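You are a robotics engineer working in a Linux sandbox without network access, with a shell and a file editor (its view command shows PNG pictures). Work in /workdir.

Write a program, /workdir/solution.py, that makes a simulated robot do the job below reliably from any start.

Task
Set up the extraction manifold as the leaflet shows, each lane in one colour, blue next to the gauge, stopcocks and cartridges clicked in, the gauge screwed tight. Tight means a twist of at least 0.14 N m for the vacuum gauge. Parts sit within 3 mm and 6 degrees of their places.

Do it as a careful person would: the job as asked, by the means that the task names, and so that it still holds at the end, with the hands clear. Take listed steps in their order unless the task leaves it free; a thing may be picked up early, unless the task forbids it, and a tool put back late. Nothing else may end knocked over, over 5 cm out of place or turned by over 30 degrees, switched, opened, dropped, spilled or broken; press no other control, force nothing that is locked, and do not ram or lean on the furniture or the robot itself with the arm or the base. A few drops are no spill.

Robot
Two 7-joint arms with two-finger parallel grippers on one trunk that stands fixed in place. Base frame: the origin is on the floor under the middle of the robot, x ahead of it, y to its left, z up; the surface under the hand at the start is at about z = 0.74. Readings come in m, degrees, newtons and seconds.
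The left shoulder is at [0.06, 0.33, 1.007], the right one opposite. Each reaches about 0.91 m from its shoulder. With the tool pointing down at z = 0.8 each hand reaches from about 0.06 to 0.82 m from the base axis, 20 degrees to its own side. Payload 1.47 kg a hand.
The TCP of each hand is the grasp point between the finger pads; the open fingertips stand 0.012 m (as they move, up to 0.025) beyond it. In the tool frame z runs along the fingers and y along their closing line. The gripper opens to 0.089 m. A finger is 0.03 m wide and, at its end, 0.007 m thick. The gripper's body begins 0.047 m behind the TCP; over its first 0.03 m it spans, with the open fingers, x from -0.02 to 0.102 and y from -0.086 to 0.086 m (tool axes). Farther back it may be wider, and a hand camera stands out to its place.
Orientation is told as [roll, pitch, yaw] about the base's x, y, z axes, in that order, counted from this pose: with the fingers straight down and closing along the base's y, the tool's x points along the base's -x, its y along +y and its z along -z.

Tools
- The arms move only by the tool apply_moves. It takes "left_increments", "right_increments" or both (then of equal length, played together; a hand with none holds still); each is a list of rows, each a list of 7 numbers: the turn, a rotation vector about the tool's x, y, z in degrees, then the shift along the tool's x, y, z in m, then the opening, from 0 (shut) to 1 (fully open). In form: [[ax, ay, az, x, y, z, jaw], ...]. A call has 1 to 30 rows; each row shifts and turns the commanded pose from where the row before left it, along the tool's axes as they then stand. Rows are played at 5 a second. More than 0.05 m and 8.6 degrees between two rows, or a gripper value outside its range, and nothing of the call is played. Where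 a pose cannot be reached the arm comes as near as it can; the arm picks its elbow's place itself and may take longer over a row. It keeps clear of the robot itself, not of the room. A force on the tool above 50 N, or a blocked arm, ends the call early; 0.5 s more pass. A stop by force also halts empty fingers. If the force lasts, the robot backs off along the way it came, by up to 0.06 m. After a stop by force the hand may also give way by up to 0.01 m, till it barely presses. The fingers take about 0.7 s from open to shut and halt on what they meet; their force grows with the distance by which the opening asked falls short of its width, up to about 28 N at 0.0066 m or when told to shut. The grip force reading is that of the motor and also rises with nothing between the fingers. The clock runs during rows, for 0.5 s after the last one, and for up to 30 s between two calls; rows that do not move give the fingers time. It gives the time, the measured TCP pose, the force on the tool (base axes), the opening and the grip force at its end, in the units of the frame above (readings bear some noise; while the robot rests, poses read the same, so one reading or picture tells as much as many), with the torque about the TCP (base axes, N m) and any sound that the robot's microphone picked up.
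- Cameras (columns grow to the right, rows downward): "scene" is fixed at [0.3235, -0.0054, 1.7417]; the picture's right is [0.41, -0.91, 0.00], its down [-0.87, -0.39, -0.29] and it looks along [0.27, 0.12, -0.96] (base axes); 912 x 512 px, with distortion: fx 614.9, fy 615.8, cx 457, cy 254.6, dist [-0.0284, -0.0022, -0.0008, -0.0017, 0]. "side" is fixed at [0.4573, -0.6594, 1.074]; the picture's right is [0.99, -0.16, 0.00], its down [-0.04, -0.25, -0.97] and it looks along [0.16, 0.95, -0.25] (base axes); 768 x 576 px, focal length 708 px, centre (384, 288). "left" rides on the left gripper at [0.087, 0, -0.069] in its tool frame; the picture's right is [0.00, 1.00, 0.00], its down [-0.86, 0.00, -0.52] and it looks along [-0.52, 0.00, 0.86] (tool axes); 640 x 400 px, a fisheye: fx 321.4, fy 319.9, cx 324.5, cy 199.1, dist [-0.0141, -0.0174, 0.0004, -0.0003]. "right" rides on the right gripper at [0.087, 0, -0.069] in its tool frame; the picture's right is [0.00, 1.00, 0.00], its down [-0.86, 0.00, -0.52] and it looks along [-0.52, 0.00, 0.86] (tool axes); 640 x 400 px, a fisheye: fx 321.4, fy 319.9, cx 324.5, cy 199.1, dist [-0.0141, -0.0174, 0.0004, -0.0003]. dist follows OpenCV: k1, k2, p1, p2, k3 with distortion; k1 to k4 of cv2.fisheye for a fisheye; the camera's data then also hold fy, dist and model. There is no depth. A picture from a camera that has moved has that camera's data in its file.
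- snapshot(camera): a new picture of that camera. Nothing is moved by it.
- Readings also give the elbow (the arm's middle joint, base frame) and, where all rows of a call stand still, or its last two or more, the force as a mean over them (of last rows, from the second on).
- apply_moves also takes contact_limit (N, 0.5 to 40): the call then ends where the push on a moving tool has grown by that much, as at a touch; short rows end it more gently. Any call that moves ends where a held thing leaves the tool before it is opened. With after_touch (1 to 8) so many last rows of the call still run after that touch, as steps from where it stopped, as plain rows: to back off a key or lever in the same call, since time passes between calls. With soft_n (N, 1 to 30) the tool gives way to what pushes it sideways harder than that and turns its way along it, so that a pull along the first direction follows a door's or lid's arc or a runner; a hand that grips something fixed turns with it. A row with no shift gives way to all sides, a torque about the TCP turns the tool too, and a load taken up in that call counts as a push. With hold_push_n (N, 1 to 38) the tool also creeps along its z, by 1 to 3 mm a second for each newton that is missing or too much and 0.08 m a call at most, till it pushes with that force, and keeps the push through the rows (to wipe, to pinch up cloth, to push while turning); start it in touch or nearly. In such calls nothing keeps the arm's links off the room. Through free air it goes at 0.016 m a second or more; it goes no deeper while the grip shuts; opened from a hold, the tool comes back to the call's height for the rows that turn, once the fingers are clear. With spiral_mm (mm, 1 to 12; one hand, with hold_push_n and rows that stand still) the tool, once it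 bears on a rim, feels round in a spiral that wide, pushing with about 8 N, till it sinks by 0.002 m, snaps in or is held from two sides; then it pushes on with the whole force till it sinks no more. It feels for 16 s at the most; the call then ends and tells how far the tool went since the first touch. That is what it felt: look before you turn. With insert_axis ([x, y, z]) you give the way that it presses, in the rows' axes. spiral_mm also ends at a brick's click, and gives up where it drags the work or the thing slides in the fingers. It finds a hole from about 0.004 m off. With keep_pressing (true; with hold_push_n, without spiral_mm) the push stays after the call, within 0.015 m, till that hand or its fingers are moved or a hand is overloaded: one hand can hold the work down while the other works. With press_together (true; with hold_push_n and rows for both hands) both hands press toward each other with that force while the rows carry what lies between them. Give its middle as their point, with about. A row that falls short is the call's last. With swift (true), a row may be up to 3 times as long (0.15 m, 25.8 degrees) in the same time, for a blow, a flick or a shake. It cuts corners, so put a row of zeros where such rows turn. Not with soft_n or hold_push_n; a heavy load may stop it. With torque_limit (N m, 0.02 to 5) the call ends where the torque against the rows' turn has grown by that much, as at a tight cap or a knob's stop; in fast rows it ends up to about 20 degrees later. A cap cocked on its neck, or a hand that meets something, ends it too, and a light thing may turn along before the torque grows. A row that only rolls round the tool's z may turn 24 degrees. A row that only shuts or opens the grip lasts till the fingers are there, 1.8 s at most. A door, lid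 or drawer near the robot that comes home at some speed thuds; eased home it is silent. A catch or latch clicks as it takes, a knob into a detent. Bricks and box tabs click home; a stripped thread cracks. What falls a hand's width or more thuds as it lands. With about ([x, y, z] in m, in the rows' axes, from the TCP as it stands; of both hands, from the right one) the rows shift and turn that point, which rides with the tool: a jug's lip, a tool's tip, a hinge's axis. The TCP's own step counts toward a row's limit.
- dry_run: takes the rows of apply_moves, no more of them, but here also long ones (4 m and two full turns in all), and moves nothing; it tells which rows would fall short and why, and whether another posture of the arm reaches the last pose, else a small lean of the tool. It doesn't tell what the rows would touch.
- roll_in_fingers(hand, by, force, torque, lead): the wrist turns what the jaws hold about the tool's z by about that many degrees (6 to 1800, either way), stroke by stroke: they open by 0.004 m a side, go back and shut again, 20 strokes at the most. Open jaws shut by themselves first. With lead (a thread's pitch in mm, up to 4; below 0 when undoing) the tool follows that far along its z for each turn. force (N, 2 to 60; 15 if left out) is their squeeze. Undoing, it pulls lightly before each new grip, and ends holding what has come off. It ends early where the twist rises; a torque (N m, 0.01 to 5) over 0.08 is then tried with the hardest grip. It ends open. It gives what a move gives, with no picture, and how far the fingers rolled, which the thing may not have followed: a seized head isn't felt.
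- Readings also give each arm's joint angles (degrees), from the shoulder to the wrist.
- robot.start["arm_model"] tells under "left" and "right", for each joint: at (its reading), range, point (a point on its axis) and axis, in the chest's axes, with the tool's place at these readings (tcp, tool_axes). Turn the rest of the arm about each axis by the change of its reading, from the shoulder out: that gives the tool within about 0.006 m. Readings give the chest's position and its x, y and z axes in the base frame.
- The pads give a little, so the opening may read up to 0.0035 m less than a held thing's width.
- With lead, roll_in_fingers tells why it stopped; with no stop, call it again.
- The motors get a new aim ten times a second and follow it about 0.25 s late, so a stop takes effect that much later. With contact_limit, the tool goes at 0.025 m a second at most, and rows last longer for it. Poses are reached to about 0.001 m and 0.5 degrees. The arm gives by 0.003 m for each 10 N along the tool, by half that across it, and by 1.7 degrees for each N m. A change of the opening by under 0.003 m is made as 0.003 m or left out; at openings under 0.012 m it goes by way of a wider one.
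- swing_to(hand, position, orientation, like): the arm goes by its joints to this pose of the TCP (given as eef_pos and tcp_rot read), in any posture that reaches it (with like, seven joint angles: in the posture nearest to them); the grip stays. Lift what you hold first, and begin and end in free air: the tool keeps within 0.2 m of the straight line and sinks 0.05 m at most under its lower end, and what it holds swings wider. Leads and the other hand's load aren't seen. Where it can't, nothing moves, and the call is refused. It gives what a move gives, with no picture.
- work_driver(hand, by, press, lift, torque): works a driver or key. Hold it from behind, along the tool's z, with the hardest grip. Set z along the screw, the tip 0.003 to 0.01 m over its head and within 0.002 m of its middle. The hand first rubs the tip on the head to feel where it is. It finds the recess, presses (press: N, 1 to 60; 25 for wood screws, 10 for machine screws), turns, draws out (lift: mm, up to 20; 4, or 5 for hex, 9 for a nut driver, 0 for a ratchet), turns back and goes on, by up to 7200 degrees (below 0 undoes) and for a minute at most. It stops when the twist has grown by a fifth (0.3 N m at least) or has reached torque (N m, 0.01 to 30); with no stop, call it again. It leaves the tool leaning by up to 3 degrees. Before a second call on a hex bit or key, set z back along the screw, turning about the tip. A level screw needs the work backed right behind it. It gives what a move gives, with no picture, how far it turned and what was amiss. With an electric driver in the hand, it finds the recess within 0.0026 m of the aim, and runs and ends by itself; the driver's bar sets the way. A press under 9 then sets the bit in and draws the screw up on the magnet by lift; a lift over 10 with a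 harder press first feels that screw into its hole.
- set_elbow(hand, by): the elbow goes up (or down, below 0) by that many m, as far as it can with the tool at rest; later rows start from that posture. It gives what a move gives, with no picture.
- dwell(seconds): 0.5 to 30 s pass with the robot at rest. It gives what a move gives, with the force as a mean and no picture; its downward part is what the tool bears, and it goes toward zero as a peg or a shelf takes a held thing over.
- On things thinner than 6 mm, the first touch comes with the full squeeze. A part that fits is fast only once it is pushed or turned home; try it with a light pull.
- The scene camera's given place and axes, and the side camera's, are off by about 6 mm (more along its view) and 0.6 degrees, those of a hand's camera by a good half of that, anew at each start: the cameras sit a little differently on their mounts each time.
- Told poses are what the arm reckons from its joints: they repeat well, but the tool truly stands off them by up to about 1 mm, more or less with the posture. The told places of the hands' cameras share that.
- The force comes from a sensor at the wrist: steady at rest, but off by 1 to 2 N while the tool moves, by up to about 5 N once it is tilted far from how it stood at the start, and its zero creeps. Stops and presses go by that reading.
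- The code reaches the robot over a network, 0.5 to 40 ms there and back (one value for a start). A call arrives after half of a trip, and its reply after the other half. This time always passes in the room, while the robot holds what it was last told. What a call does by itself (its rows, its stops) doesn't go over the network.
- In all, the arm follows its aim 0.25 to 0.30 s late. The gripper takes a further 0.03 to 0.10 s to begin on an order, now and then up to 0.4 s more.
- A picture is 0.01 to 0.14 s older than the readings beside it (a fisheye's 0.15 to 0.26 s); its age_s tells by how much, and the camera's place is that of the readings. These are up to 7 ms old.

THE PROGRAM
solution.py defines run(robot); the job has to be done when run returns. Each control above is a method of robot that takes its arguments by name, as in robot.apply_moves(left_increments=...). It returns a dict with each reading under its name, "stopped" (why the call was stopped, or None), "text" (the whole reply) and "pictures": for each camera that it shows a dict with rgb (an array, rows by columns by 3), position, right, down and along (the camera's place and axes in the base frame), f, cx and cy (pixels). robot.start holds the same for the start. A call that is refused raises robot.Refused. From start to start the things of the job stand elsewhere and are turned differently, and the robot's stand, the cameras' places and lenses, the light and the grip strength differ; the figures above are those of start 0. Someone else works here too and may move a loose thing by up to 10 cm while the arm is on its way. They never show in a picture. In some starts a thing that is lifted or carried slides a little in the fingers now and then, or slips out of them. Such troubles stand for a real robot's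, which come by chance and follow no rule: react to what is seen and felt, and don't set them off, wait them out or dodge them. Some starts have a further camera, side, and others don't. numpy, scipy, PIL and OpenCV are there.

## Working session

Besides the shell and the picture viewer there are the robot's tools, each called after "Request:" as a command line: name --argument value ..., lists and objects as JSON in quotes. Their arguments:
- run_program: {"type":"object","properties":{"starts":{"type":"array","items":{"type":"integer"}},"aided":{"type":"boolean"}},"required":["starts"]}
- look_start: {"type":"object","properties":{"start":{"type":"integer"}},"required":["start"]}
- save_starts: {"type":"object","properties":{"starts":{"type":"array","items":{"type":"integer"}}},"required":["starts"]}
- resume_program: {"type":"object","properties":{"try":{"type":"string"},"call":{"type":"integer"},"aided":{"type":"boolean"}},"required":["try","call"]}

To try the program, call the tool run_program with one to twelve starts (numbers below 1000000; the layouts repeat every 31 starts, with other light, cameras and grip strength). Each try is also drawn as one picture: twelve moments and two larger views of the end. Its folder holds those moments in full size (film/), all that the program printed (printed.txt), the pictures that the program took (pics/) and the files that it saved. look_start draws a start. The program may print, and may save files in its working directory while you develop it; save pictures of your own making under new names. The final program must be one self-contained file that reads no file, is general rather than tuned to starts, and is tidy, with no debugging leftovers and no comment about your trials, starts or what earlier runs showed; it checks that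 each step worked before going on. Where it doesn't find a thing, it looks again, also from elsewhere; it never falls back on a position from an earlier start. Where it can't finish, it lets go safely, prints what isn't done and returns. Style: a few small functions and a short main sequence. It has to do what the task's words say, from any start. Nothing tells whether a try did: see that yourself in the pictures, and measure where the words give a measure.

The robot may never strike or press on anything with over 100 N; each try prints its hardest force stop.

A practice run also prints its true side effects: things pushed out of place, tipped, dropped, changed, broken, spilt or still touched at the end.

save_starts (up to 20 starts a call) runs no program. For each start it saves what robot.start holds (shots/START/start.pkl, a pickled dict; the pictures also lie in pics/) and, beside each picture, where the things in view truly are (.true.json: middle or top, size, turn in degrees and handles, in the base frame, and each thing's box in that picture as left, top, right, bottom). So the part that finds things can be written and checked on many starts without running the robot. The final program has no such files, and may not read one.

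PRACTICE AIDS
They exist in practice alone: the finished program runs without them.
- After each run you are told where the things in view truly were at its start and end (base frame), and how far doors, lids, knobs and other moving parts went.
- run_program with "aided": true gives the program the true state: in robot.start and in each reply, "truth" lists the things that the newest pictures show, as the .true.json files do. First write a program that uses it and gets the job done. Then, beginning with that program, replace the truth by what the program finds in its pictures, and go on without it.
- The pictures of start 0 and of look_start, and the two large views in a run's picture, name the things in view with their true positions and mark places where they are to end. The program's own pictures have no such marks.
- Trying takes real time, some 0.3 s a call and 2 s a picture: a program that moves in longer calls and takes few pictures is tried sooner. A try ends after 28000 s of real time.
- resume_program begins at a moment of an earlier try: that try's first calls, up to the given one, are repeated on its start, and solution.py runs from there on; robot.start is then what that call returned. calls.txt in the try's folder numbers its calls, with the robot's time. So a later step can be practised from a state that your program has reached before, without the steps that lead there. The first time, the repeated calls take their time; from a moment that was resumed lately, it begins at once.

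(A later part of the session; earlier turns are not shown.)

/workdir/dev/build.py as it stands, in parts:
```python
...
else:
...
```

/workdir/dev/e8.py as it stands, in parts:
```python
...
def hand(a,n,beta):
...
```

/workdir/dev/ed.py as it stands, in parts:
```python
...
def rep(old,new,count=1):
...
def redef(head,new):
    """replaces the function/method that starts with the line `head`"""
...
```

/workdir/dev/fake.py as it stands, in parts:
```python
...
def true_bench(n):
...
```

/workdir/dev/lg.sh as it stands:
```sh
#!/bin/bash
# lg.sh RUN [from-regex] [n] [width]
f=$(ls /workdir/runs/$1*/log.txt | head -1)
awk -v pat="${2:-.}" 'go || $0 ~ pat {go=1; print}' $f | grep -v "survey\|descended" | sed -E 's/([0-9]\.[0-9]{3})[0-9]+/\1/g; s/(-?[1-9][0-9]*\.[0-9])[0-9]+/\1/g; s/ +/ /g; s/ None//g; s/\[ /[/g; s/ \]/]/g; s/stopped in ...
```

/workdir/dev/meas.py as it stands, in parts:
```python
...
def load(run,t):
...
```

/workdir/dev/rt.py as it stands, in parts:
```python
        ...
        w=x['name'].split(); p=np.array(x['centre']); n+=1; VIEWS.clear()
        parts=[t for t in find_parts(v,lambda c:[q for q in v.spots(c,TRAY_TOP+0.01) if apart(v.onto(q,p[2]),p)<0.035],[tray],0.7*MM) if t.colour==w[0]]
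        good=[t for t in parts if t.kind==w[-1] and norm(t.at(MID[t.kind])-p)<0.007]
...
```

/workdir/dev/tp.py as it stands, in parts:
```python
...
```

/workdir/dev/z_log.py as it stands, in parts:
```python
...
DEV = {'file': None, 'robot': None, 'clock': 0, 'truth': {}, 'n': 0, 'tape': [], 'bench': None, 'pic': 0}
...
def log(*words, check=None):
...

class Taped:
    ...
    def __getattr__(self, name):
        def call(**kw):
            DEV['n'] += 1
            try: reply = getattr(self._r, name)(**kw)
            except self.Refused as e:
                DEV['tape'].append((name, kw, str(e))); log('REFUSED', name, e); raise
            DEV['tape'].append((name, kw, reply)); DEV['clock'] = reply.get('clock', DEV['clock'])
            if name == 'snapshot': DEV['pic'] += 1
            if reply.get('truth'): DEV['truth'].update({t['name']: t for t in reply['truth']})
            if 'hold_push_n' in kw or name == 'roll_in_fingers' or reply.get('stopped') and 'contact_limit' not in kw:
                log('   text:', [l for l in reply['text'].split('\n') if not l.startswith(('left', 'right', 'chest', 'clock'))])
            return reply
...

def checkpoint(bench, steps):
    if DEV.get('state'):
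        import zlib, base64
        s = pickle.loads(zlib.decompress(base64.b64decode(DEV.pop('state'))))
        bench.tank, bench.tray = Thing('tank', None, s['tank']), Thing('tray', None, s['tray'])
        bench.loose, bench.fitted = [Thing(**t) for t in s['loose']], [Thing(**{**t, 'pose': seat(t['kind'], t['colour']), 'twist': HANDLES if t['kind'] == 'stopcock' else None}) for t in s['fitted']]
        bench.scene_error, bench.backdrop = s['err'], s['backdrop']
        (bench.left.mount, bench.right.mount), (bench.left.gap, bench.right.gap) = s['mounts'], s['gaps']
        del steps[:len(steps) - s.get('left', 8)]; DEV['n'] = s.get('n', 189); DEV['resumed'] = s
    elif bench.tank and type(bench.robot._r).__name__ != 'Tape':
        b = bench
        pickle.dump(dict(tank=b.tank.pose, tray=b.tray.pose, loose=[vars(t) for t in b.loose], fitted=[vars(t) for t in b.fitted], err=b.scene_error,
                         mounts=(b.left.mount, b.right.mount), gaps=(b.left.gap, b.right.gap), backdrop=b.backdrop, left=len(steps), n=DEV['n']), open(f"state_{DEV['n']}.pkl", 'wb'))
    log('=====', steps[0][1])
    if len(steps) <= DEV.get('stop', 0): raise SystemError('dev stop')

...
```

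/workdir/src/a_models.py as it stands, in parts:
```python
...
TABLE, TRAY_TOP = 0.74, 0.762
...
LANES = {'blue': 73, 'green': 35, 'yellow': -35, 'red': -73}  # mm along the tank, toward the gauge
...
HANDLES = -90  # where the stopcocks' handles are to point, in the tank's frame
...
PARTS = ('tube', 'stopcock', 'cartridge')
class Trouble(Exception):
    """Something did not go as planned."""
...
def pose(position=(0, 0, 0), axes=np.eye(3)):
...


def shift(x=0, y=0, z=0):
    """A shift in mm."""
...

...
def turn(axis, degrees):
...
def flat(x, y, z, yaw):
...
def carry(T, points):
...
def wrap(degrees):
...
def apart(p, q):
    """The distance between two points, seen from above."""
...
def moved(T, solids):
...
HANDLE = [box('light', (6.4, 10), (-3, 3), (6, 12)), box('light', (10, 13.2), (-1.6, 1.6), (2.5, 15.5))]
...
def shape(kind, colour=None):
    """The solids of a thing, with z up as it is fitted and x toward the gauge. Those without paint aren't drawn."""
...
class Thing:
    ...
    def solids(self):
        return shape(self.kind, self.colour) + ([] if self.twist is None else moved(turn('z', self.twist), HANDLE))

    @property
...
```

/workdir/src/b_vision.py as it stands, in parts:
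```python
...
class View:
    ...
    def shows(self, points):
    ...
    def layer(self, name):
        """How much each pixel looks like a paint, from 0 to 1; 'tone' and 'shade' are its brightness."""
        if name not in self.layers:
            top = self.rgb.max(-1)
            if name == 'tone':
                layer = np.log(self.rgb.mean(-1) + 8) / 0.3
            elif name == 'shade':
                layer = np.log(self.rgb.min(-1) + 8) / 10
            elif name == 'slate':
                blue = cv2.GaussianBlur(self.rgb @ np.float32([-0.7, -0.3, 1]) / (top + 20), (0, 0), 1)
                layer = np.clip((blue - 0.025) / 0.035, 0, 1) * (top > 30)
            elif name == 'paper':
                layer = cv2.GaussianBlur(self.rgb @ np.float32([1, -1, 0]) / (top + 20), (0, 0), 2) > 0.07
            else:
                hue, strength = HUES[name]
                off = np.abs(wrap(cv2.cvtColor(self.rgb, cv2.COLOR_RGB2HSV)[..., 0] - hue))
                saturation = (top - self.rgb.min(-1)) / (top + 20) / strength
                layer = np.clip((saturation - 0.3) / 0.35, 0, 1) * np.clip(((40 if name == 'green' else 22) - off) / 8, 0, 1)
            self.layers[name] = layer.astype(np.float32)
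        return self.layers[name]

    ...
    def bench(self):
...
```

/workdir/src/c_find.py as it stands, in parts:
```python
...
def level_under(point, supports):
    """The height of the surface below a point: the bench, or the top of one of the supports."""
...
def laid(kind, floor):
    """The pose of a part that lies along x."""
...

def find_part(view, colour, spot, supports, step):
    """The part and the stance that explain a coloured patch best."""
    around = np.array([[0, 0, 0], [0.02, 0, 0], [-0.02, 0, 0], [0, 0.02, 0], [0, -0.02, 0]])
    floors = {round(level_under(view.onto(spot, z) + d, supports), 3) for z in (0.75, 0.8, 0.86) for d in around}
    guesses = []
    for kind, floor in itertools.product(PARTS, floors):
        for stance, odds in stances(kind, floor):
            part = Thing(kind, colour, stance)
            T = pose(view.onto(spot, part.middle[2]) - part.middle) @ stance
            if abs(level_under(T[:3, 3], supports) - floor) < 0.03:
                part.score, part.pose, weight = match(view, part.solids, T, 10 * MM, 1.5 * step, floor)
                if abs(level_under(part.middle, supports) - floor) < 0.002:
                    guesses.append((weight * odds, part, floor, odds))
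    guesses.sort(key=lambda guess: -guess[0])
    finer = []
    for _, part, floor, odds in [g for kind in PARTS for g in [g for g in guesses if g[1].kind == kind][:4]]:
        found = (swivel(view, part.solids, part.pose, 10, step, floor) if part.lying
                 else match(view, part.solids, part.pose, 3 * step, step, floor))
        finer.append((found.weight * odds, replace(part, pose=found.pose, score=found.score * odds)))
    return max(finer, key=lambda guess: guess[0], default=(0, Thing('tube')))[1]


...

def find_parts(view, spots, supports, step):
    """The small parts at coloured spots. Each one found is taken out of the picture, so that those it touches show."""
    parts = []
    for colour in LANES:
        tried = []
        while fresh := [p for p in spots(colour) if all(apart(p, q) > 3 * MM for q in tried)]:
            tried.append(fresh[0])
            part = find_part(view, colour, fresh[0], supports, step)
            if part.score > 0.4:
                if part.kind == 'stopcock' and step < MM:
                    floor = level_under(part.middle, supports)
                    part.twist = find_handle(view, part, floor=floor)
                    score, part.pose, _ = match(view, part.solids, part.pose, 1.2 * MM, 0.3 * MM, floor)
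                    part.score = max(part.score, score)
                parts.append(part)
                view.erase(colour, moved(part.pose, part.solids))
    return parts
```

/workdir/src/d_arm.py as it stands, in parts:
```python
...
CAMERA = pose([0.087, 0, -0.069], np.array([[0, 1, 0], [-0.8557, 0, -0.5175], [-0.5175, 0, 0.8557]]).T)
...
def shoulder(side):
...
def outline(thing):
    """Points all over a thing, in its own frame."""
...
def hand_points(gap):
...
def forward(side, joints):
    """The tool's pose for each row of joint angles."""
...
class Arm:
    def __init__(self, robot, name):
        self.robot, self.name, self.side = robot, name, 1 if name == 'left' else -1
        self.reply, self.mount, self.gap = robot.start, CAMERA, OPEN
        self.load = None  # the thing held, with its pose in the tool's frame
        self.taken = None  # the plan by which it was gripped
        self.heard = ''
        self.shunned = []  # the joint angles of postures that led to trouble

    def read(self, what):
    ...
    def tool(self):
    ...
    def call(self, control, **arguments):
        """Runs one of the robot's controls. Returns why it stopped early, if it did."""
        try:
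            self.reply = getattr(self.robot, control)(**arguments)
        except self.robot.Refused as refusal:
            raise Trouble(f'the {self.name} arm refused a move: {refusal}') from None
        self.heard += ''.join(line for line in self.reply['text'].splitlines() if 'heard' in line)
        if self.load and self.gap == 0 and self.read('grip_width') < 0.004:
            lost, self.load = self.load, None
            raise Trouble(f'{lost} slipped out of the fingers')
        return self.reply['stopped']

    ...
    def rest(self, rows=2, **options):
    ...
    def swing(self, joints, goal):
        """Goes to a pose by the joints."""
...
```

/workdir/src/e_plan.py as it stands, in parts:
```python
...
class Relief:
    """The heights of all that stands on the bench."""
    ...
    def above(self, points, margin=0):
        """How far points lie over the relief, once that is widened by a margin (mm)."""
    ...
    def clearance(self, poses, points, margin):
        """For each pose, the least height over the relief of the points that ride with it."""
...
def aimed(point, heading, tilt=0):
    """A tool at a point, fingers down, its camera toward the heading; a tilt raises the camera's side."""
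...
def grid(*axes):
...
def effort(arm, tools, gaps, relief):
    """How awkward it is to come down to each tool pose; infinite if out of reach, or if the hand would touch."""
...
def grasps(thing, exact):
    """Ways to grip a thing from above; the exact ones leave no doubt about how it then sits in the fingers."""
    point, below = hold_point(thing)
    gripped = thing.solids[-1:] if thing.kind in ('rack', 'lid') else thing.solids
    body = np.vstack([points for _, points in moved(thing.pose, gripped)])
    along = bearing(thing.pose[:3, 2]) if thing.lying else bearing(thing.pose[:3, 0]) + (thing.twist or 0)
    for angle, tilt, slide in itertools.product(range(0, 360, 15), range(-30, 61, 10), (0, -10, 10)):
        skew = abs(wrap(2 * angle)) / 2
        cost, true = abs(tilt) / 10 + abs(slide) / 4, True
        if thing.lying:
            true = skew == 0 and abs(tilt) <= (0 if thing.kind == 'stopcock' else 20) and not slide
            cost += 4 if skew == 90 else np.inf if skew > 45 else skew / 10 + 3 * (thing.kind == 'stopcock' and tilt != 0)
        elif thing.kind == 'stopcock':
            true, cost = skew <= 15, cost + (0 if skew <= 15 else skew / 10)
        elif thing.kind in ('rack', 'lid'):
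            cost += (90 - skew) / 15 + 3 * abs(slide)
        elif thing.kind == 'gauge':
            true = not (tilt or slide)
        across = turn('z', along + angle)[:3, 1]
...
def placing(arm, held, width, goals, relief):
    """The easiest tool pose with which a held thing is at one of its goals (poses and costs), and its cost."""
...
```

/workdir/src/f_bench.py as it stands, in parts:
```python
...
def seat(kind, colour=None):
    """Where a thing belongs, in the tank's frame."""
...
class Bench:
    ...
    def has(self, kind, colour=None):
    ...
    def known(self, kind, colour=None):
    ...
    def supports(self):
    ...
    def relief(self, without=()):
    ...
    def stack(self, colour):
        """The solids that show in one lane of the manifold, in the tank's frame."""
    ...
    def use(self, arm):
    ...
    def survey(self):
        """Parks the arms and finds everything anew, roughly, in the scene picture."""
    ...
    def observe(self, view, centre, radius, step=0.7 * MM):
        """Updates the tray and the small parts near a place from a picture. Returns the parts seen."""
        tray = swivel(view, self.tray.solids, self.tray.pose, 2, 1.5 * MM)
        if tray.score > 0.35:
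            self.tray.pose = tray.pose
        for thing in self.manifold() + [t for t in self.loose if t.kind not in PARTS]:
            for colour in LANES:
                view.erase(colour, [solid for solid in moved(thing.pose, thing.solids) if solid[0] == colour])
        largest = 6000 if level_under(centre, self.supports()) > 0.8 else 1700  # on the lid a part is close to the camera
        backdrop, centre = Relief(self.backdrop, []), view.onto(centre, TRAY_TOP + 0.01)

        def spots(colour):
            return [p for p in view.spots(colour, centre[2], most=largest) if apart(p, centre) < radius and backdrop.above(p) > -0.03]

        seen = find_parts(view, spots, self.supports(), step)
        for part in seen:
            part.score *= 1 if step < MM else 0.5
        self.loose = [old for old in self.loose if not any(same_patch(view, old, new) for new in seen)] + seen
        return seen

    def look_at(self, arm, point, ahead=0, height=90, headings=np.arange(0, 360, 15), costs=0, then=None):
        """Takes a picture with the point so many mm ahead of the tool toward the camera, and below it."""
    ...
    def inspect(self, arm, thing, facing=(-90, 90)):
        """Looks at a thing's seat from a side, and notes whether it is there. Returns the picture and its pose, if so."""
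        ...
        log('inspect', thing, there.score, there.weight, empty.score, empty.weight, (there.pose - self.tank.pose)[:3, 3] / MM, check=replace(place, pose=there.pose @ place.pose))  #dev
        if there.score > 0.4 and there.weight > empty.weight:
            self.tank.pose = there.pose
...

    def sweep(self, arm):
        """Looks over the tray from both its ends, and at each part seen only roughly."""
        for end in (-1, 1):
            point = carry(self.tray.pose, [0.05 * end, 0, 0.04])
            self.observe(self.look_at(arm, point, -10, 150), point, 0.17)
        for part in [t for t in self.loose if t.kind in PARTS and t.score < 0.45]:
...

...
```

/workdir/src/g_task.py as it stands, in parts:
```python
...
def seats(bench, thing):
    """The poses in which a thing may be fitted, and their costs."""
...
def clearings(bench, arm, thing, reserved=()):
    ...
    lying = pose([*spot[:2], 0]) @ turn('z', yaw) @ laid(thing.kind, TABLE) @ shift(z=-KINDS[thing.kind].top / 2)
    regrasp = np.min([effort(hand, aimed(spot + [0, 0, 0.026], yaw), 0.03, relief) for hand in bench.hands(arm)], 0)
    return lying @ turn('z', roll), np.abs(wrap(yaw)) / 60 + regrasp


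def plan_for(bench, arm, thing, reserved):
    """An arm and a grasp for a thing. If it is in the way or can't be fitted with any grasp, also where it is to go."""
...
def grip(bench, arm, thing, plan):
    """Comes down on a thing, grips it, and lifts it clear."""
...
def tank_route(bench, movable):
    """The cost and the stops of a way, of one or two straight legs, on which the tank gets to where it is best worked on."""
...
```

View /workdir/view/a.png

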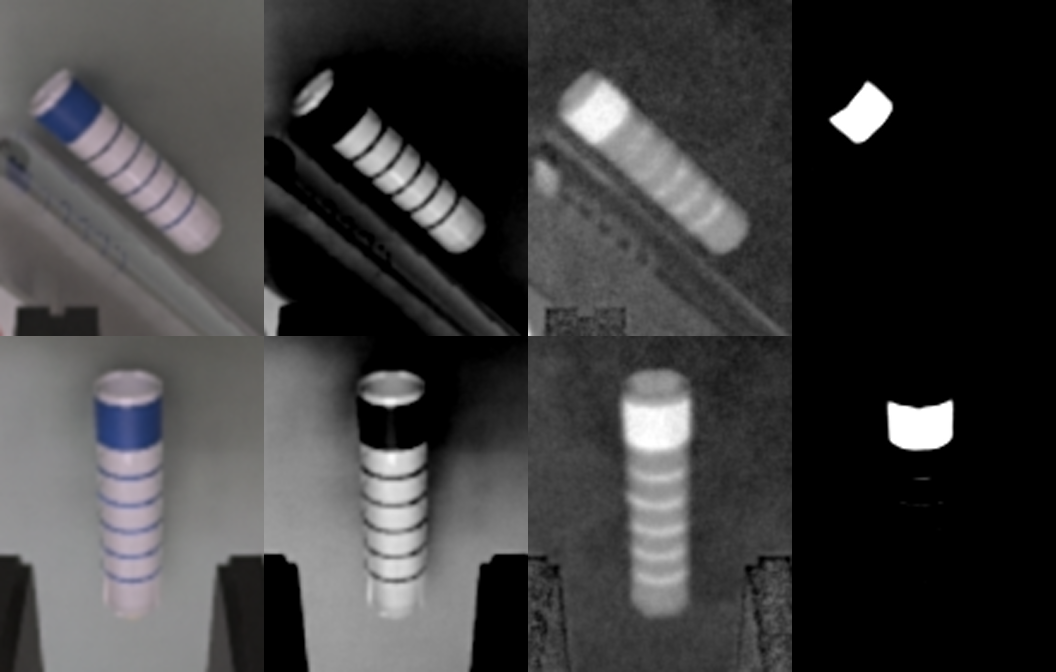

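```bash
cd /workdir && cp -r src /tmp/src_before_drop && cd dev && python3 rt.py 026 1 2>&1 | tail -8; python3 - <<'E'
from ed import *
rep("""        return shape(self.kind, self.colour) + ([] if self.twist is None else moved(turn('z', self.twist), HANDLE))
""","""        solids = shape(self.kind, self.colour)
        if self.kind == 'tube' and self.lying:
            return [('white', solids[0][1]), *solids[1:]]
        return solids + ([] if self.twist is None else moved(turn('z', self.twist), HANDLE))
""")
rep("""            elif name == 'paper':
                layer = cv2.GaussianBlur(self.rgb @ np.float32([1, -1, 0]) / (top + 20), (0, 0), 2) > 0.07
""","""            elif name in ('paper', 'white'):  # white things come out reddish against the bench
                red = cv2.GaussianBlur(self.rgb @ np.float32([1, -1, 0]) / (top + 20), (0, 0), 1 + (name == 'paper'))
                layer = red > 0.07 if name == 'paper' else np.clip(np.minimum(red - 0.03, 0.24 - red) / 0.05, 0, 1)
""")
rep("def find_part(view, colour, spot, supports, step):","def find_part(view, colour, kinds, spot, supports, step):")
rep("for kind, floor in itertools.product(PARTS, floors):","for kind, floor in itertools.product(kinds, floors):")
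rep("[g for kind in PARTS for g in [g","[g for kind in kinds for g in [g")
rep("""def find_parts(view, spots, supports, step):
    \"\"\"The small parts at coloured spots.""","""def find_parts(view, wanted, spots, supports, step):
    \"\"\"The small parts at coloured spots.""")
rep("""    for colour in LANES:
        tried = []
""","""    for colour, kinds in wanted.items():
        tried = []
""")
rep("part = find_part(view, colour, fresh[0], supports, step)","part = find_part(view, colour, kinds, fresh[0], supports, step)")
rep("""        seen = find_parts(view, spots, self.supports(), step)
""","""        wanted = {colour: [kind for kind in PARTS if not self.has(kind, colour)] for colour in LANES}
        seen = find_parts(view, wanted, spots, self.supports(), step)
""")
rep("abs(tilt) <= (0 if thing.kind == 'stopcock' else 20) and not slide","abs(tilt) <= {'stopcock': 0, 'cartridge': 20, 'tube': 60}[thing.kind] and not slide")
rep("there.score > 0.4 and there.weight > empty.weight","there.score > (0.3 if bare else 0.4) and there.weight > empty.weight")
E
sed -i 's/find_parts(v,lambda/find_parts(v,dict.fromkeys(LANES,PARTS),lambda/' rt.py; python3 rt.py 026 1 2>&1 | tail -8; cat fake.py w5.py
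```

```text
026_start103 113 green collection tube [0.784, -0.235, 0.78] 0 BAD []
70 1 0.4 s each
026_start103 113 green collection tube [0.784, -0.235, 0.78] 0 BAD []
70 1 0.4 s each
from replay import *
import json
class Fake:
    def __init__(s,n): s.start=pickle.load(open(f'/workdir/shots/{n}/start.pkl','rb'))
def truth(n):
    T={}
    for f in sorted(glob.glob(f'/workdir/shots/{n}/pics/*.true.json')):
        T.update({t['name']:t for t in json.load(open(f))['things']})
    return T
def true_bench(n):
    DEV['file']=open('/tmp/replay.log','w')
    r=Fake(n); b=Bench(r); T=truth(n)
    pic=r.start['pictures']['scene']; v=View(pic,pose(pic['position'],np.array([pic['right'],pic['down'],pic['along']]).T))
    t=T['manifold tank']; b.tank=Thing('tank',None,flat(*t['centre'][:2],TABLE,t['yaw'])@shift(-24))
    t_x=t['centre'][0]
    g=T['vacuum gauge']; b.loose=[Thing('gauge',None,flat(*g['centre'][:2],TRAY_TOP,0),1)]
    yaw=g['yaw']+90
    b.tray=Thing('tray',None,flat(*g['centre'][:2],TABLE,yaw)@shift(85))
    for k,nm in (('rack','tube rack'),('lid','manifold lid')): b.loose.append(Thing(k,None,flat(*T[nm]['centre'][:2],TABLE,T[nm]['yaw']),1))
    for c in LANES:
        for k in PARTS:
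            t=T.get(c+' '+NAMES.get(k,k))
            if not t: continue
            if t['tilt']<5: P=flat(*t['centre'][:2],TABLE+KINDS[k].stowed*MM,t['yaw']-90); tw=0 if k=='stopcock' else None
            else: P=flat(*t['centre'][:2],0,t['yaw']-90)@laid(k,TABLE)@shift(z=-MID[k]); tw=80 if k=='stopcock' else None
            if k=='stopcock': P=P@turn('z',tw)@shift(-3.35)@turn('z',-tw)
            b.loose.append(Thing(k,c,P,1,tw))
    b.backdrop=find_backdrop(v,[b.tray,*b.loose,b.tank])
    b.backdrop[:,:int((t_x+0.07-CORNER[0])/Relief.CELL)]=TABLE-0.004
    for a in (b.left,b.right):
        a.reply=dict(r.start); a.reply[a.name+'_joint angles']=posture(a.side,aimed([0.5,0.1*a.side,0.95],0)[None])[0][0]
    return b
from fake import *
import replay
class Done(Exception): pass
def fake_draw(b,arm,way):
    S=pose(way)
    for t in b.loose:
        if level_under(t.middle,[b.tray])>TABLE: t.pose=S@t.pose
    b.tray.pose=S@b.tray.pose; b.tray_drawn+=way; WORD.append('T%d@%d>'%(norm(way)*1000,bearing(way)))
def fake_pick(b,arm,kind,colour,reserved=()):
    for _ in range(6):
        t=b.known(kind,colour)
        hand,plan,goals=plan_for(b,arm,t,reserved)
        if plan.cost>REGRASP and kind in PARTS and make_room(b,hand,t,reserved): continue
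        WORD.append('%s%s%s%.0f'%('('+colour[0]+kind[0]+')' if reserved else '','L' if hand is b.left else '','a' if goals else '',plan.cost))
        if not goals or np.isinf(plan.cost): return True
        held=inv(plan.tool)@t.pose; t.pose=placing(hand,held,plan.width,goals,b.relief([t]))[0]@held; WORD.append('>'); return
replay.draw_tray=fake_draw; replay.pick=fake_pick
for n in ([int(a) for a in sys.argv[1:]] or range(31)):
    b=true_bench(n); b.loose=[t for t in b.loose if t.kind!='rack']; b.fitted=[Thing('rack',None,seat('rack'))]
    b.left.mount=b.right.mount=CAMERA.copy(); t0=time.time()
    lid=[t for t in b.loose if t.kind=='lid']; cs,rs=zip(*(tank_route(b,m) for m in ([],lid,lid+[t for t in b.loose if t.lying]))); k=np.argmin(np.add(cs,(0,4,12))); route=rs[k]
    if route: b.tank.pose=pose(route[-1])@b.tank.pose
    out=[]
    if k: b.loose=[t for t in b.loose if t.kind!='lid']
    for step,thing in job():
        if step is not fit or thing.kind=='rack': continue
        WORD=[]
        if b.known(thing.kind,thing.colour):
            for _ in range(3):
                if fake_pick(b,b.right if thing.kind!='lid' else b.left,thing.kind,thing.colour): break
            b.loose.remove(b.known(thing.kind,thing.colour))
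        out.append(''.join(WORD) or '-'); b.fitted.append(Thing(thing.kind,thing.colour,seat(thing.kind,thing.colour),0,thing.twist))
    print(n,k,*out[:4],'|',*out[4:6],'|',*out[6:10],'|',*out[10:],' %.0fs'%(time.time()-t0),flush=True)
```

```bash
cd /workdir/dev && python3 - <<'E'
from ed import *
redef('    def sweep(','''
    def tray_ends(self):
        return [carry(self.tray.pose, [x, 0, 0.04]) for x in (-0.05, 0.05)]

    def sweep(self, arm):
        """Looks over the tray from both its ends, and at each part seen only roughly."""
        for point in self.tray_ends():
            self.observe(self.look_at(arm, point, -10, 150), point, 0.17)
        for part in [t for t in self.loose if t.kind in PARTS and t.score < 0.45]:
            if part in self.loose and self.known(part.kind, part.colour).score < 0.45:
                self.loose.remove(part)
                self.observe(self.look_at(arm, part.middle), part.middle, 0.06)

    def search(self, arm, kind, colour):
        """Looks for a small part from close by: wherever its colour shows, then all over the bench."""
        alike = sorted((t for t in self.loose if t.colour == colour), key=lambda t: t.kind != kind)
        self.loose = [t for t in self.loose if (t.kind, t.colour) != (kind, colour)]
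        x, y = grid(np.arange(0.37, 0.9, 0.14), np.arange(-0.5, 0.6, 0.14))
        start = max((self.left.dropped, self.right.dropped), key=len) or [self.tray.middle]
        everywhere = sorted(np.stack([x, y, 0 * x + TRAY_TOP], -1), key=lambda point: apart(point, start[-1]))
        leads = [t.middle for t in alike] + self.scene.spots(colour, TRAY_TOP, 8)
        for point in leads + everywhere[:4] + self.tray_ends() + everywhere[4:]:
            point[2] = max(point[2], level_under(point, self.supports()))
            hands = [hand for hand in self.hands(arm) if apart(point, shoulder(hand.side)) < 0.8]
            if hands and self.scene.shows(point) and Relief(self.backdrop, []).above(point) > 0:
                seen = self.observe(self.look_at(self.use(hands[0]), point, -10, 130), point, 0.14)
                log('search', point, *[f'{t} {t.score:.2f}' for t in seen if t.colour == colour], check=self.known(kind, colour))  #dev
                if self.known(kind, colour) and self.known(kind, colour).score > 0.6:
                    return
''')
redef('    def find(','''
    def find(self, arm, kind, colour):
        """Where a loose thing is. If that isn't known, it is looked for."""
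        if not self.known(kind, colour):
            self.survey()
            if kind in PARTS:
                self.search(arm, kind, colour)
        if not self.known(kind, colour):
            raise Trouble(f'{Thing(kind, colour)} is not to be found')
        return self.known(kind, colour)
''')
E
grep -n "dropped" ../src/*.py
```

```text
../src/f_bench.py:203:        start = max((self.left.dropped, self.right.dropped), key=len) or [self.tray.middle]
```

```bash
cd /workdir/dev && python3 - <<'E'
from ed import *
rep('''    def tray_ends(self):
        return [carry(self.tray.pose, [x, 0, 0.04]) for x in (-0.05, 0.05)]

''','')
rep('''        for point in self.tray_ends():
''','''        for end in (-1, 1):
            point = carry(self.tray.pose, [0.05 * end, 0, 0.04])
''')
rep('''        start = max((self.left.dropped, self.right.dropped), key=len) or [self.tray.middle]
        everywhere = sorted(np.stack([x, y, 0 * x + TRAY_TOP], -1), key=lambda point: apart(point, start[-1]))
        leads = [t.middle for t in alike] + self.scene.spots(colour, TRAY_TOP, 8)
        for point in leads + everywhere[:4] + self.tray_ends() + everywhere[4:]:
''','''        likely = [self.tray.middle, *self.left.slips, *self.right.slips]
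        everywhere = sorted(np.stack([x, y, 0 * x + TRAY_TOP], -1), key=lambda point: apart(point, likely).min())
        for point in [t.middle for t in alike] + self.scene.spots(colour, TRAY_TOP, 8) + everywhere:
''')
rep('''        self.shunned = []  # the joint''','''        self.slips = []  # the places where it lost a load
        self.shunned = []  # the joint''')
rep('''            lost, self.load = self.load, None
''','''            lost, self.load = self.load, None
            self.slips.append(self.tool[:3, 3])
''')
rep('''            DEV['n'] += 1
            try: reply''','''            DEV['n'] += 1
            if DEV.get('drops') and name == 'swing_to' and (reply := drop_test(self._r, kw)): DEV['tape'].append((name, kw, reply)); return reply
            try: reply''')
rep('''def checkpoint(bench, steps):
''','''def drop_test(robot, kw):
    arm = getattr(DEV['bench'], kw['hand'])
    key = arm.load and (arm.load.kind, arm.load.colour)
    if key not in DEV['drops'] or 'insert' not in [f.name for f in traceback.extract_stack()]: return
    skip, share = DEV['drops'][key]
    if skip > 0: DEV['drops'][key] = skip - 1, share; return
    del DEV['drops'][key]
    q = arm.read('joint angles'); q = q + share * (np.array(kw['like']) - q)
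    spare = Arm(robot, arm.name); spare.swing(q, forward(arm.side, q[None])[0]); spare.grip(0.05); spare.grip(0); spare.rest(5)
    log('TEST DROP', arm.load, spare.tool[:3, 3]); return spare.reply

def checkpoint(bench, steps):
    DEV['bench'] = bench
''')
E
cat > x_drop.py <<'E'
def drop_plan(robot):
    rng = np.random.default_rng(int(abs(robot.start['left_eef_pos'][0]) * 1e4))
    DEV['drops'] = {(kind, colour): (0, rng.uniform(0.2, 0.9)) for kind, n in (('tube', 3), ('stopcock', 2), ('cartridge', 2)) for colour in rng.permutation(list(LANES))[:n]}
job_run = run
def run(robot):
    drop_plan(robot)
    job_run(robot)
E
cat > a6.py <<'E'
from fake import *
rng=np.random.default_rng(0)
for n in (1,5,9):
    b=true_bench(n); b.loose=[t for t in b.loose if t.kind!='rack']; b.fitted=[Thing('rack',None,seat('rack'))]
    b.left.mount=b.right.mount=CAMERA.copy()
    route=tank_route(b,[])[1]
    if route: b.tank.pose=pose(route[-1])@b.tank.pose
    out=[]
    for _ in range(10):
        c=rng.choice(list(LANES))
        while True:
            t=Thing('tube',c,flat(rng.uniform(0.35,0.75),rng.uniform(-0.35,0.2),0,rng.uniform(0,360))@laid('tube',TABLE),1)
            if b.relief().above(carry(t.pose,outline(t))*[1,1,0]+[0,0,TABLE]).min()>0: break
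        b.loose.append(t); hand,plan,goals=plan_for(b,b.right,t,()); b.loose.pop()
        out.append('%s%s%.0f%s'%('L'*(hand is b.left),'a' if goals else '',plan.cost,'' if plan.tool is None else '/%d'%np.degrees(np.arccos(-plan.tool[2,2]))))
    print(n,*out,flush=True)
E
python3 a6.py
```

```text
1 a26/0 a28/10 a26/0 a26/0 a29/0 a29/0 a26/0 a27/0 a30/0 a26/0
5 a36/10 a26/0 a28/0 a28/0 a26/0 a27/0 a26/0 a26/0 a26/0 a27/10
9 a33/10 a27/10 La31/0 a29/0 a26/0 a28/19 a29/0 a26/0 a30/0 a27/10
```

```bash
cd /workdir/dev && cat > a7.py <<'E'
from fake import *
b=true_bench(1); b.loose=[t for t in b.loose if t.kind!='rack']; b.fitted=[Thing('rack',None,seat('rack'))]
b.left.mount=b.right.mount=CAMERA.copy()
route=tank_route(b,[])[1]
if route: b.tank.pose=pose(route[-1])@b.tank.pose
relief=b.relief(); arm=b.right
for yaw in (90,180,270):
  for c in ('blue','green'):
    t=Thing('tube',c,flat(0.5,-0.4,0,yaw)@laid('tube',TABLE),1)
    for p in grasps(t,True):
        tilt=np.degrees(np.arccos(-p.tool[2,2]))
        if p.gap>0.025 and tilt>25:
            held=inv(p.tool)@t.pose
            if held[2,2]>0: continue
            tools=seats(b,t)[0]@inv(held)
            print(yaw,c,'%d'%tilt,p.tool[:3,2].round(1),effort(arm,p.tool[None],p.gap,relief),'%.4f'%relief.clearance(p.tool[None],hand_points(round(p.gap,3)),0)[0],'%.1f'%placing(arm,held,p.width,seats(b,t),relief)[1], relief.clearance(tools,hand_points(0.023),1.5).max().round(4))
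E
python3 a7.py
```

```text
90 blue 30 [-0.  -0.5 -0.9] [0.] 0.0039 inf -0.0177
90 blue 29 [-0.  -0.5 -0.9] [0.] 0.0039 inf -0.0339
90 blue 39 [-0.  -0.6 -0.8] [0.] 0.0040 inf -0.0343
90 blue 49 [-0.  -0.8 -0.6] [0.] 0.0040 inf -0.0202
90 blue 59 [-0.  -0.9 -0.5] [0.042] 0.0040 inf -0.0009
90 green 30 [-0.  -0.5 -0.9] [0.] 0.0039 inf -0.0237
90 green 29 [-0.  -0.5 -0.9] [0.] 0.0039 inf -0.0274
90 green 39 [-0.  -0.6 -0.8] [0.] 0.0040 inf -0.0222
90 green 49 [-0.  -0.8 -0.6] [0.] 0.0040 inf -0.0167
90 green 59 [-0.  -0.9 -0.5] [0.042] 0.0040 inf -0.0093
180 blue 30 [ 0.5 -0.  -0.9] [6.271] 0.0039 inf -0.0177
180 blue 29 [ 0.5 -0.  -0.9] [6.271] 0.0039 inf -0.0339
180 blue 39 [ 0.6 -0.  -0.8] [5.375] 0.0040 inf -0.0343
180 blue 49 [ 0.8 -0.  -0.6] [5.181] 0.0040 inf -0.0202
180 blue 59 [ 0.9 -0.  -0.5] [6.923] 0.0040 inf -0.0009
180 green 30 [ 0.5 -0.  -0.9] [6.271] 0.0039 inf -0.0237
180 green 29 [ 0.5 -0.  -0.9] [6.271] 0.0039 inf -0.0274
180 green 39 [ 0.6 -0.  -0.8] [5.375] 0.0040 inf -0.0222
180 green 49 [ 0.8 -0.  -0.6] [5.181] 0.0040 inf -0.0167
180 green 59 [ 0.9 -0.  -0.5] [6.923] 0.0040 inf -0.0093
270 blue 30 [ 0.   0.5 -0.9] [0.] 0.0039 inf -0.0177
270 blue 29 [ 0.   0.5 -0.9] [0.] 0.0039 inf -0.0339
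270 blue 39 [ 0.   0.6 -0.8] [0.] 0.0040 inf -0.0343
270 blue 49 [ 0.   0.8 -0.6] [0.] 0.0040 inf -0.0202
270 blue 59 [ 0.   0.9 -0.5] [0.] 0.0040 inf -0.0009
270 green 30 [ 0.   0.5 -0.9] [0.] 0.0039 inf -0.0237
270 green 29 [ 0.   0.5 -0.9] [0.] 0.0039 inf -0.0274
270 green 39 [ 0.   0.6 -0.8] [0.] 0.0040 inf -0.0222
270 green 49 [ 0.   0.8 -0.6] [0.] 0.0040 inf -0.0167
270 green 59 [ 0.   0.9 -0.5] [0.] 0.0040 inf -0.0093
```

```bash
cd /workdir/dev && python3 - <<'E'
from ed import *
redef('def seats(','''
def seats(bench, thing):
    """The poses in which a thing may be fitted, and their costs. A tube may be left to slide down the last bit."""
    spins = np.zeros(1) if thing.kind in ('rack', 'lid') else np.arange(0, 360, 5 if thing.lying else 15)
    spins, short = grid(spins, [0, 15] if thing.kind == 'tube' else [0])
    costs = short / 3 + (0 if thing.twist is None else np.abs(wrap(spins + thing.twist - HANDLES)) / 60)
    return bench.tank.pose @ seat(thing.kind, thing.colour) @ shift(z=short) @ turn('z', spins), costs
''')
E
python3 a6.py
```

```text
1 a26/0 17/49 a26/0 L21/49 a29/0 a29/0 14/59 a27/0 a30/0 a26/0
5 a36/10 L19/49 L19/49 a28/0 a26/0 16/59 13/59 13/59 13/59 a27/10
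9 a33/10 a27/10 L19/59 18/59 12/49 a28/19 16/59 L19/59 a30/0 L20/59
```

```bash
cd /workdir/dev && python3 - <<'E'
from ed import *
rep("""    regrasp = np.min([effort(hand, aimed(spot + [0, 0, 0.026], yaw), 0.03, relief) for hand in bench.hands(arm)], 0)
    return lying @ turn('z', roll), np.abs(wrap(yaw)) / 60 + regrasp
""","""    heading, tilt = (yaw + 180, 60) if thing.kind == 'tube' else (yaw, 0)  # a tube has to be gripped from its open end
    regrasp = [effort(hand, aimed(spot + [0, 0, 0.026], heading, tilt), 0.03, relief) for hand in bench.hands(arm)]
    return lying @ turn('z', roll), np.abs(wrap(heading)) / 60 + np.min(regrasp, 0)
""")
E
python3 - <<'E'
s=open('/workdir/dev/a6.py').read()
s=s.replace("""        b.loose.append(t); hand,plan,goals=plan_for(b,b.right,t,()); b.loose.pop()
        out.append('%s%s%.0f%s'%('L'*(hand is b.left),'a' if goals else '',plan.cost,'' if plan.tool is None else '/%d'%np.degrees(np.arccos(-plan.tool[2,2]))))
""","""        w=''
        for _ in range(3):
            b.loose.append(t); hand,plan,goals=plan_for(b,b.right,t,()); b.loose.pop()
            w+='%s%s%.0f%s'%('L'*(hand is b.left),'a' if goals else '',plan.cost,'' if plan.tool is None else '/%d'%np.degrees(np.arccos(-plan.tool[2,2])))
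            if not goals or plan.tool is None: break
            held=inv(plan.tool)@t.pose; t.pose=placing(hand,held,plan.width,goals,b.relief())[0]@held; w+='>'
        out.append(w)
""")
open('/workdir/dev/a6.py','w').write(s)
E
python3 a6.py
```

```text
1 a27/0>13/59 17/49 a27/0>13/59 L21/49 a30/0>13/59 a30/0>12/49 14/59 a26/0>17/59 a30/0>12/49 a27/0>14/59
5 a38/10>L19/49 L19/49 L19/49 a27/10>18/59 a27/0>13/59 16/59 13/59 13/59 13/59 a28/10>15/59
9 a35/10>13/49 a28/10>14/59 L19/59 18/59 12/49 a29/19>L18/59 16/59 L19/59 a30/0>L17/59 L20/59
```

```bash
cd /workdir && python3 dev/build.py exp dev/x_drop.py
```

```text
1648 lines
```

Request:
run_program --starts '[62,73,74]' --aided true

```text
start 62: the program ran to its end; ended at 1214 s after 794 calls; force stops 0; side effects: none; picture: runs/027_start62/film.png
truly, at the start (base frame, m): manifold tank middle [0.683, 0.221, 0.795], turned -73.0 degrees; tube rack middle [0.44, 0.191, 0.778], turned 114.0 degrees; manifold lid middle [0.688, 0.467, 0.768], turned 28.0 degrees; red collection tube middle [0.685, -0.082, 0.78], turned 90.0 degrees; yellow collection tube middle [0.593, -0.083, 0.78], turned 90.0 degrees; green collection tube middle [0.731, -0.082, 0.78], turned 90.0 degrees; blue collection tube middle [0.639, -0.083, 0.78], turned 90.0 degrees; red stopcock middle [0.635, -0.003, 0.77], turned -90.0 degrees; red cartridge middle [0.639, -0.043, 0.781], turned 90.0 degrees; yellow stopcock middle [0.727, -0.002, 0.77], turned -90.0 degrees; yellow cartridge middle [0.581, -0.154, 0.748], turned 67.0 degrees; green stopcock middle [0.676, 0.032, 0.745], turned 114.0 degrees; green cartridge middle [0.593, -0.043, 0.781], turned 90.0 degrees; blue stopcock middle [0.553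, 0.049, 0.745], turned 129.0 degrees; blue cartridge middle [0.64, -0.158, 0.748], turned -104.0 degrees; vacuum gauge middle [0.543, -0.044, 0.78], turned -90.0 degrees
truly, at the end (base frame, m): manifold tank middle [0.368, -0.013, 0.795], turned -72.0 degrees; tube rack middle [0.359, 0.008, 0.788], turned -72.0 degrees; manifold lid middle [0.688, 0.467, 0.768], turned 28.0 degrees; red collection tube middle [0.685, -0.082, 0.78], turned 90.0 degrees; yellow collection tube middle [0.593, -0.083, 0.78], turned 90.0 degrees; green collection tube middle [0.57, 0.087, 0.748], turned 126.0 degrees; blue collection tube middle [0.381, -0.061, 0.788], turned 109.0 degrees; red stopcock middle [0.635, -0.003, 0.77], turned -90.0 degrees; red cartridge middle [0.639, -0.043, 0.781], turned 90.0 degrees; yellow stopcock middle [0.727, -0.002, 0.77], turned -90.0 degrees; yellow cartridge middle [0.581, -0.154, 0.748], turned 67.0 degrees; green stopcock middle [0.676, 0.032, 0.745], turned 114.0 degrees; green cartridge middle [0.593, -0.043, 0.781], turned 90.0 degrees; blue stopcock middle [0.559, 0.047, 0.745], turned 125.0 degrees; blue cartridge middle [0.64, -0.158, 0.748], turned -104.0 degrees; vacuum gauge middle [0.543, -0.044, 0.78], turned -90.0 degrees
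Trouble: the green tube slipped out of the fingers.
Trouble: the green tube is not to be found.
Trouble: the green tube is not to be found.
Trouble: the green tube is not to be found.
Trouble: the green tube is not to be found.
Trouble: the green tube is not to be found.
Stopped: gave up on the green tube. Not fitted: the green tube, the yellow tube, the red tube, the lid, the gauge, the green stopcock, the yellow stopcock, the blue stopcock, the red stopcock, the blue cartridge, the green cartridge, the yellow cartridge, the red cartridge

start 73: the program ran to its end; ended at 844 s after 273 calls; force stops 0; side effects: none; picture: runs/027_start73/film.png
truly, at the start (base frame, m): manifold tank middle [0.668, 0.13, 0.795], turned -113.0 degrees; tube rack middle [0.492, 0.124, 0.778], turned 99.0 degrees; manifold lid middle [0.558, 0.393, 0.768], turned 97.0 degrees; red collection tube middle [0.688, -0.135, 0.78], turned 90.0 degrees; yellow collection tube middle [0.596, -0.135, 0.78], turned 90.0 degrees; green collection tube middle [0.734, -0.135, 0.78], turned 90.0 degrees; blue collection tube middle [0.642, -0.135, 0.78], turned 90.0 degrees; red stopcock middle [0.638, -0.055, 0.77], turned -90.0 degrees; red cartridge middle [0.607, -0.215, 0.748], turned 129.0 degrees; yellow stopcock middle [0.73, -0.028, 0.749], turned 101.0 degrees; yellow cartridge middle [0.688, -0.095, 0.781], turned 90.0 degrees; green stopcock middle [0.684, -0.055, 0.77], turned -90.0 degrees; green cartridge middle [0.596, -0.095, 0.781], turned 90.0 degrees; blue stopcock middle [0.592, -0.055, 0.77], turned -90.0 degrees; blue cartridge middle [0.793, -0.14, 0.748], turned 81.0 degrees; vacuum gauge middle [0.546, -0.095, 0.78], turned -90.0 degrees
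truly, at the end (base frame, m): manifold tank middle [0.456, 0.003, 0.795], turned -111.0 degrees; tube rack middle [0.463, 0.024, 0.788], turned -111.0 degrees; manifold lid middle [0.558, 0.393, 0.768], turned 97.0 degrees; red collection tube middle [0.688, -0.135, 0.78], turned 90.0 degrees; yellow collection tube middle [0.596, -0.135, 0.78], turned 90.0 degrees; green collection tube middle [0.734, -0.135, 0.78], turned 90.0 degrees; blue collection tube middle [0.601, -0.081, 0.796], turned 85.0 degrees; red stopcock middle [0.638, -0.055, 0.77], turned -90.0 degrees; red cartridge middle [0.607, -0.215, 0.748], turned 129.0 degrees; yellow stopcock middle [0.73, -0.028, 0.749], turned 101.0 degrees; yellow cartridge middle [0.688, -0.095, 0.781], turned 90.0 degrees; green stopcock middle [0.684, -0.055, 0.77], turned -90.0 degrees; green cartridge middle [0.595, -0.095, 0.781], turned 92.0 degrees; blue stopcock middle [0.592, -0.055, 0.77], turned -90.0 degrees; blue cartridge middle [0.793, -0.14, 0.748], turned 81.0 degrees; vacuum gauge middle [0.546, -0.095, 0.78], turned -90.0 degrees
Trouble: the blue tube slipped out of the fingers.
Trouble: the fingers missed the blue tube.
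Trouble: the blue tube could not be picked up.
Trouble: the blue tube could not be picked up.
Trouble: the blue tube could not be picked up.
Trouble: the blue tube could not be picked up.
Stopped: gave up on the blue tube. Not fitted: the blue tube, the green tube, the yellow tube, the red tube, the lid, the gauge, the green stopcock, the yellow stopcock, the blue stopcock, the red stopcock, the blue cartridge, the green cartridge, the yellow cartridge, the red cartridge

start 74: the program ran to its end; ended at 1072 s after 737 calls; force stops 0; side effects: none; picture: runs/027_start74/film.png
truly, at the start (base frame, m): manifold tank middle [0.463, 0.111, 0.795], turned 99.0 degrees; tube rack middle [0.635, 0.106, 0.778], turned 87.0 degrees; manifold lid middle [0.684, 0.274, 0.768], turned -176.0 degrees; red collection tube middle [0.739, -0.222, 0.78], turned 91.0 degrees; yellow collection tube middle [0.647, -0.224, 0.78], turned 91.0 degrees; green collection tube middle [0.785, -0.221, 0.78], turned 91.0 degrees; blue collection tube middle [0.693, -0.223, 0.78], turned 91.0 degrees; red stopcock middle [0.717, -0.252, 0.745], turned -87.0 degrees; red cartridge middle [0.668, -0.272, 0.748], turned 107.0 degrees; yellow stopcock middle [0.78, -0.141, 0.77], turned -89.0 degrees; yellow cartridge middle [0.738, -0.182, 0.781], turned 91.0 degrees; green stopcock middle [0.734, -0.142, 0.77], turned -89.0 degrees; green cartridge middle [0.684, -0.352, 0.748], turned -67.0 degrees; blue stopcock middle [0.642, -0.144, 0.77], turned -89.0 degrees; blue cartridge middle [0.764, -0.335, 0.748], turned -107.0 degrees; vacuum gauge middle [0.596, -0.185, 0.78], turned -89.0 degrees
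truly, at the end (base frame, m): manifold tank middle [0.463, 0.111, 0.795], turned 99.0 degrees; tube rack middle [0.466, 0.088, 0.788], turned 99.0 degrees; manifold lid middle [0.684, 0.274, 0.768], turned -176.0 degrees; red collection tube middle [0.739, -0.222, 0.78], turned 91.0 degrees; yellow collection tube middle [0.647, -0.224, 0.78], turned 91.0 degrees; green collection tube middle [0.785, -0.221, 0.78], turned 91.0 degrees; blue collection tube middle [0.569, -0.011, 0.774], turned 19.0 degrees; red stopcock middle [0.717, -0.252, 0.745], turned -87.0 degrees; red cartridge middle [0.668, -0.272, 0.748], turned 107.0 degrees; yellow stopcock middle [0.78, -0.141, 0.77], turned -89.0 degrees; yellow cartridge middle [0.738, -0.182, 0.781], turned 91.0 degrees; green stopcock middle [0.734, -0.142, 0.77], turned -89.0 degrees; green cartridge middle [0.684, -0.352, 0.748], turned -67.0 degrees; blue stopcock middle [0.642, -0.144, 0.77], turned -89.0 degrees; blue cartridge middle [0.764, -0.335, 0.748], turned -107.0 degrees; vacuum gauge middle [0.596, -0.185, 0.78], turned -89.0 degrees
Trouble: the blue tube slipped out of the fingers.
Trouble: the blue tube is not to be found.
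Trouble: the blue tube is not to be found.
Trouble: the blue tube is not to be found.
Trouble: the blue tube is not to be found.
Trouble: the blue tube is not to be found.
Stopped: gave up on the blue tube. Not fitted: the blue tube, the green tube, the yellow tube, the red tube, the lid, the gauge, the green stopcock, the yellow stopcock, the blue stopcock, the red stopcock, the blue cartridge, the green cartridge, the yellow cartridge, the red cartridge
```

```bash
cd /workdir; for s in 62 73 74; do echo == $s; dev/lg.sh 027_start$s 'TEST DROP' 16 170; done; python3 dev/tp.py 027_start73 80 110 "blue collection tube" | tail -3;  python3 dev/tp.py 027_start74 60 110 "blue collection tube" | tail -3
```

```text
== 62
 161 #95 p19 TEST DROP green tube [0.505 0.031 0.934]
 161 #95 p19 TROUBLE green tube slipped out of fingers
 187 #105 p21 inspect green tube 0.559 0.105 0.942 0.148 [-0.456 -0.656 0.] [err [-200.4 -112.1 40.] tilt 91]
 200 #112 p23 search [0.681 0.029 0.746] green cartridge 0.77 green stopcock 0.81
 204 #115 p24 search [0.598 0.097 0.746] green stopcock 0.62
 207 #118 p25 search [0.51 0.06 0.762]
 210 #121 p26 search [0.65 -0.08 0.762] green cartridge 0.78 green stopcock 0.47
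 214 #124 p27 search [0.65 0.06 0.762] green cartridge 0.77 green stopcock 0.78
 218 #127 p28 search [0.51 -0.08 0.762]
 222 #130 p29 search [0.37 0.06 0.762]
 226 #133 p30 search [0.79 -0.08 0.762] green stopcock 0.54
 231 #136 p31 search [0.51 0.2 0.762]
 235 #139 p32 search [0.37 -0.08 0.762]
 240 #142 p33 search [0.65 -0.22 0.762]
 246 #147 p34 search [0.79 0.06 0.762] green stopcock 0.71
 257 #153 p35 search [0.37 0.2 0.762]
== 73
 130 #77 p16 TEST DROP blue tube [0.595 -0.07 0.933]
 130 #77 p16 TROUBLE blue tube slipped out of fingers
 154 #87 p18 inspect blue tube 0.549 0.097 0.939 0.139 [1.4 0.817 0.] [err [-169.1 29.5 -8.]]
 157 #90 p19 hover blue tube 3.6 False ((0.548), ([-4.0 , 12.1, -0.]),) [err [0.6 10.4 -16.]]
 157 #90 p19 plan right 2.7 direct 0.028 [-0. -1. -0.] [0. 0. -1.]
 164 #93 p19 TROUBLE fingers missed blue tube
 182 #103 p21 inspect blue tube 0.556 0.099 0.953 0.143 [1.3 0.637 0.] [err [-165.1 36.3 -8.]]
 196 #110 p23 search [0.792 -0.157 0.749] blue cartridge 0.77
 201 #113 p24 search [0.596 -0.057 0.772] blue stopcock 0.86 blue tube 0.87 [err [5.4 -11.7 -16.]]
 201 #113 p24 awkward blue tube 1.4 [err [5.4 -11.7 -16.]]
 208 #116 p25 make room blue tube 3.9 3.9 7 [err [-10.1 2.5 -16.]]
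 230 #119 p26 hover blue tube 3.9 False ((0.868), ([14.2, -15.0, 0.]),) [err [4.2 -12.6 -16.]]
 230 #119 p26 make room blue tube inf inf 8 [err [4.2 -12.6 -16.]]
 230 #119 p26 awkward blue tube inf [err [4.2 -12.6 -16.]]
 262 #125 p28 hover blue tube 4.2 False ((0.823), ([-19.0, -8.8, 0.]),) [err [-9.6 -7.2 -16.]]
 262 #125 p28 make room blue tube inf inf 6 [err [-9.6 -7.2 -16.]]
== 74
 107 #64 p15 TEST DROP blue tube [0.562 -0.019 0.919]
 107 #64 p15 TROUBLE blue tube slipped out of fingers
 131 #74 p17 inspect blue tube 0.523 0.092 0.896 0.133 [3.5 1.0 0.] [err [-114.4 172.1 14.]]
 142 #80 p19 search [0.753 -0.339 0.749] blue cartridge 0.87
 147 #83 p20 search [0.645 -0.148 0.772] blue stopcock 0.88
 150 #86 p21 search [0.569 -0.011 0.762]
 153 #89 p22 search [0.65 -0.22 0.762] blue cartridge 0.74 blue stopcock 0.93
 158 #92 p23 search [0.51 -0.08 0.762]
 161 #95 p24 search [0.51 0.06 0.762]
 164 #98 p25 search [0.65 -0.08 0.762] blue stopcock 0.90
 169 #101 p26 search [0.79 -0.22 0.762] blue cartridge 0.76
 174 #104 p27 search [0.65 0.06 0.762]
 176 #107 p28 search [0.79 -0.08 0.762]
 180 #110 p29 search [0.65 -0.36 0.762] blue cartridge 0.54
 184 #113 p30 search [0.51 -0.22 0.762]
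 187 #116 p31 search [0.79 -0.36 0.762] blue cartridge 0.68
108 195 swing r  [ 0.7612 -0.1471  0.8752] [  0. -10. -15.] F [0.  0.3 0.2] w 0.02 0.1   ([0.601, -0.081, 0.796], 85.0, 0)
109 196 apply r  [ 0.7612 -0.1474  0.8752] [  0. -10. -15.] F [ 0.  -0.3 -0.2] w 0.02 0.1   ([0.601, -0.081, 0.796], 85.0, 0)
110 snapshot right
108 179 swing r  [ 0.6599 -0.3578  0.8918] [  -0.    0. -165.] F [-0.2 -0.3  0. ] w 0.02 0.0   ([0.569, -0.011, 0.774], 19.0, 0)
109 180 apply r  [ 0.6603 -0.3578  0.8919] [  -0.   -0. -165.] F [-0.1 -0.1  0. ] w 0.02 0.1   ([0.569, -0.011, 0.774], 19.0, 0)
110 snapshot right
```

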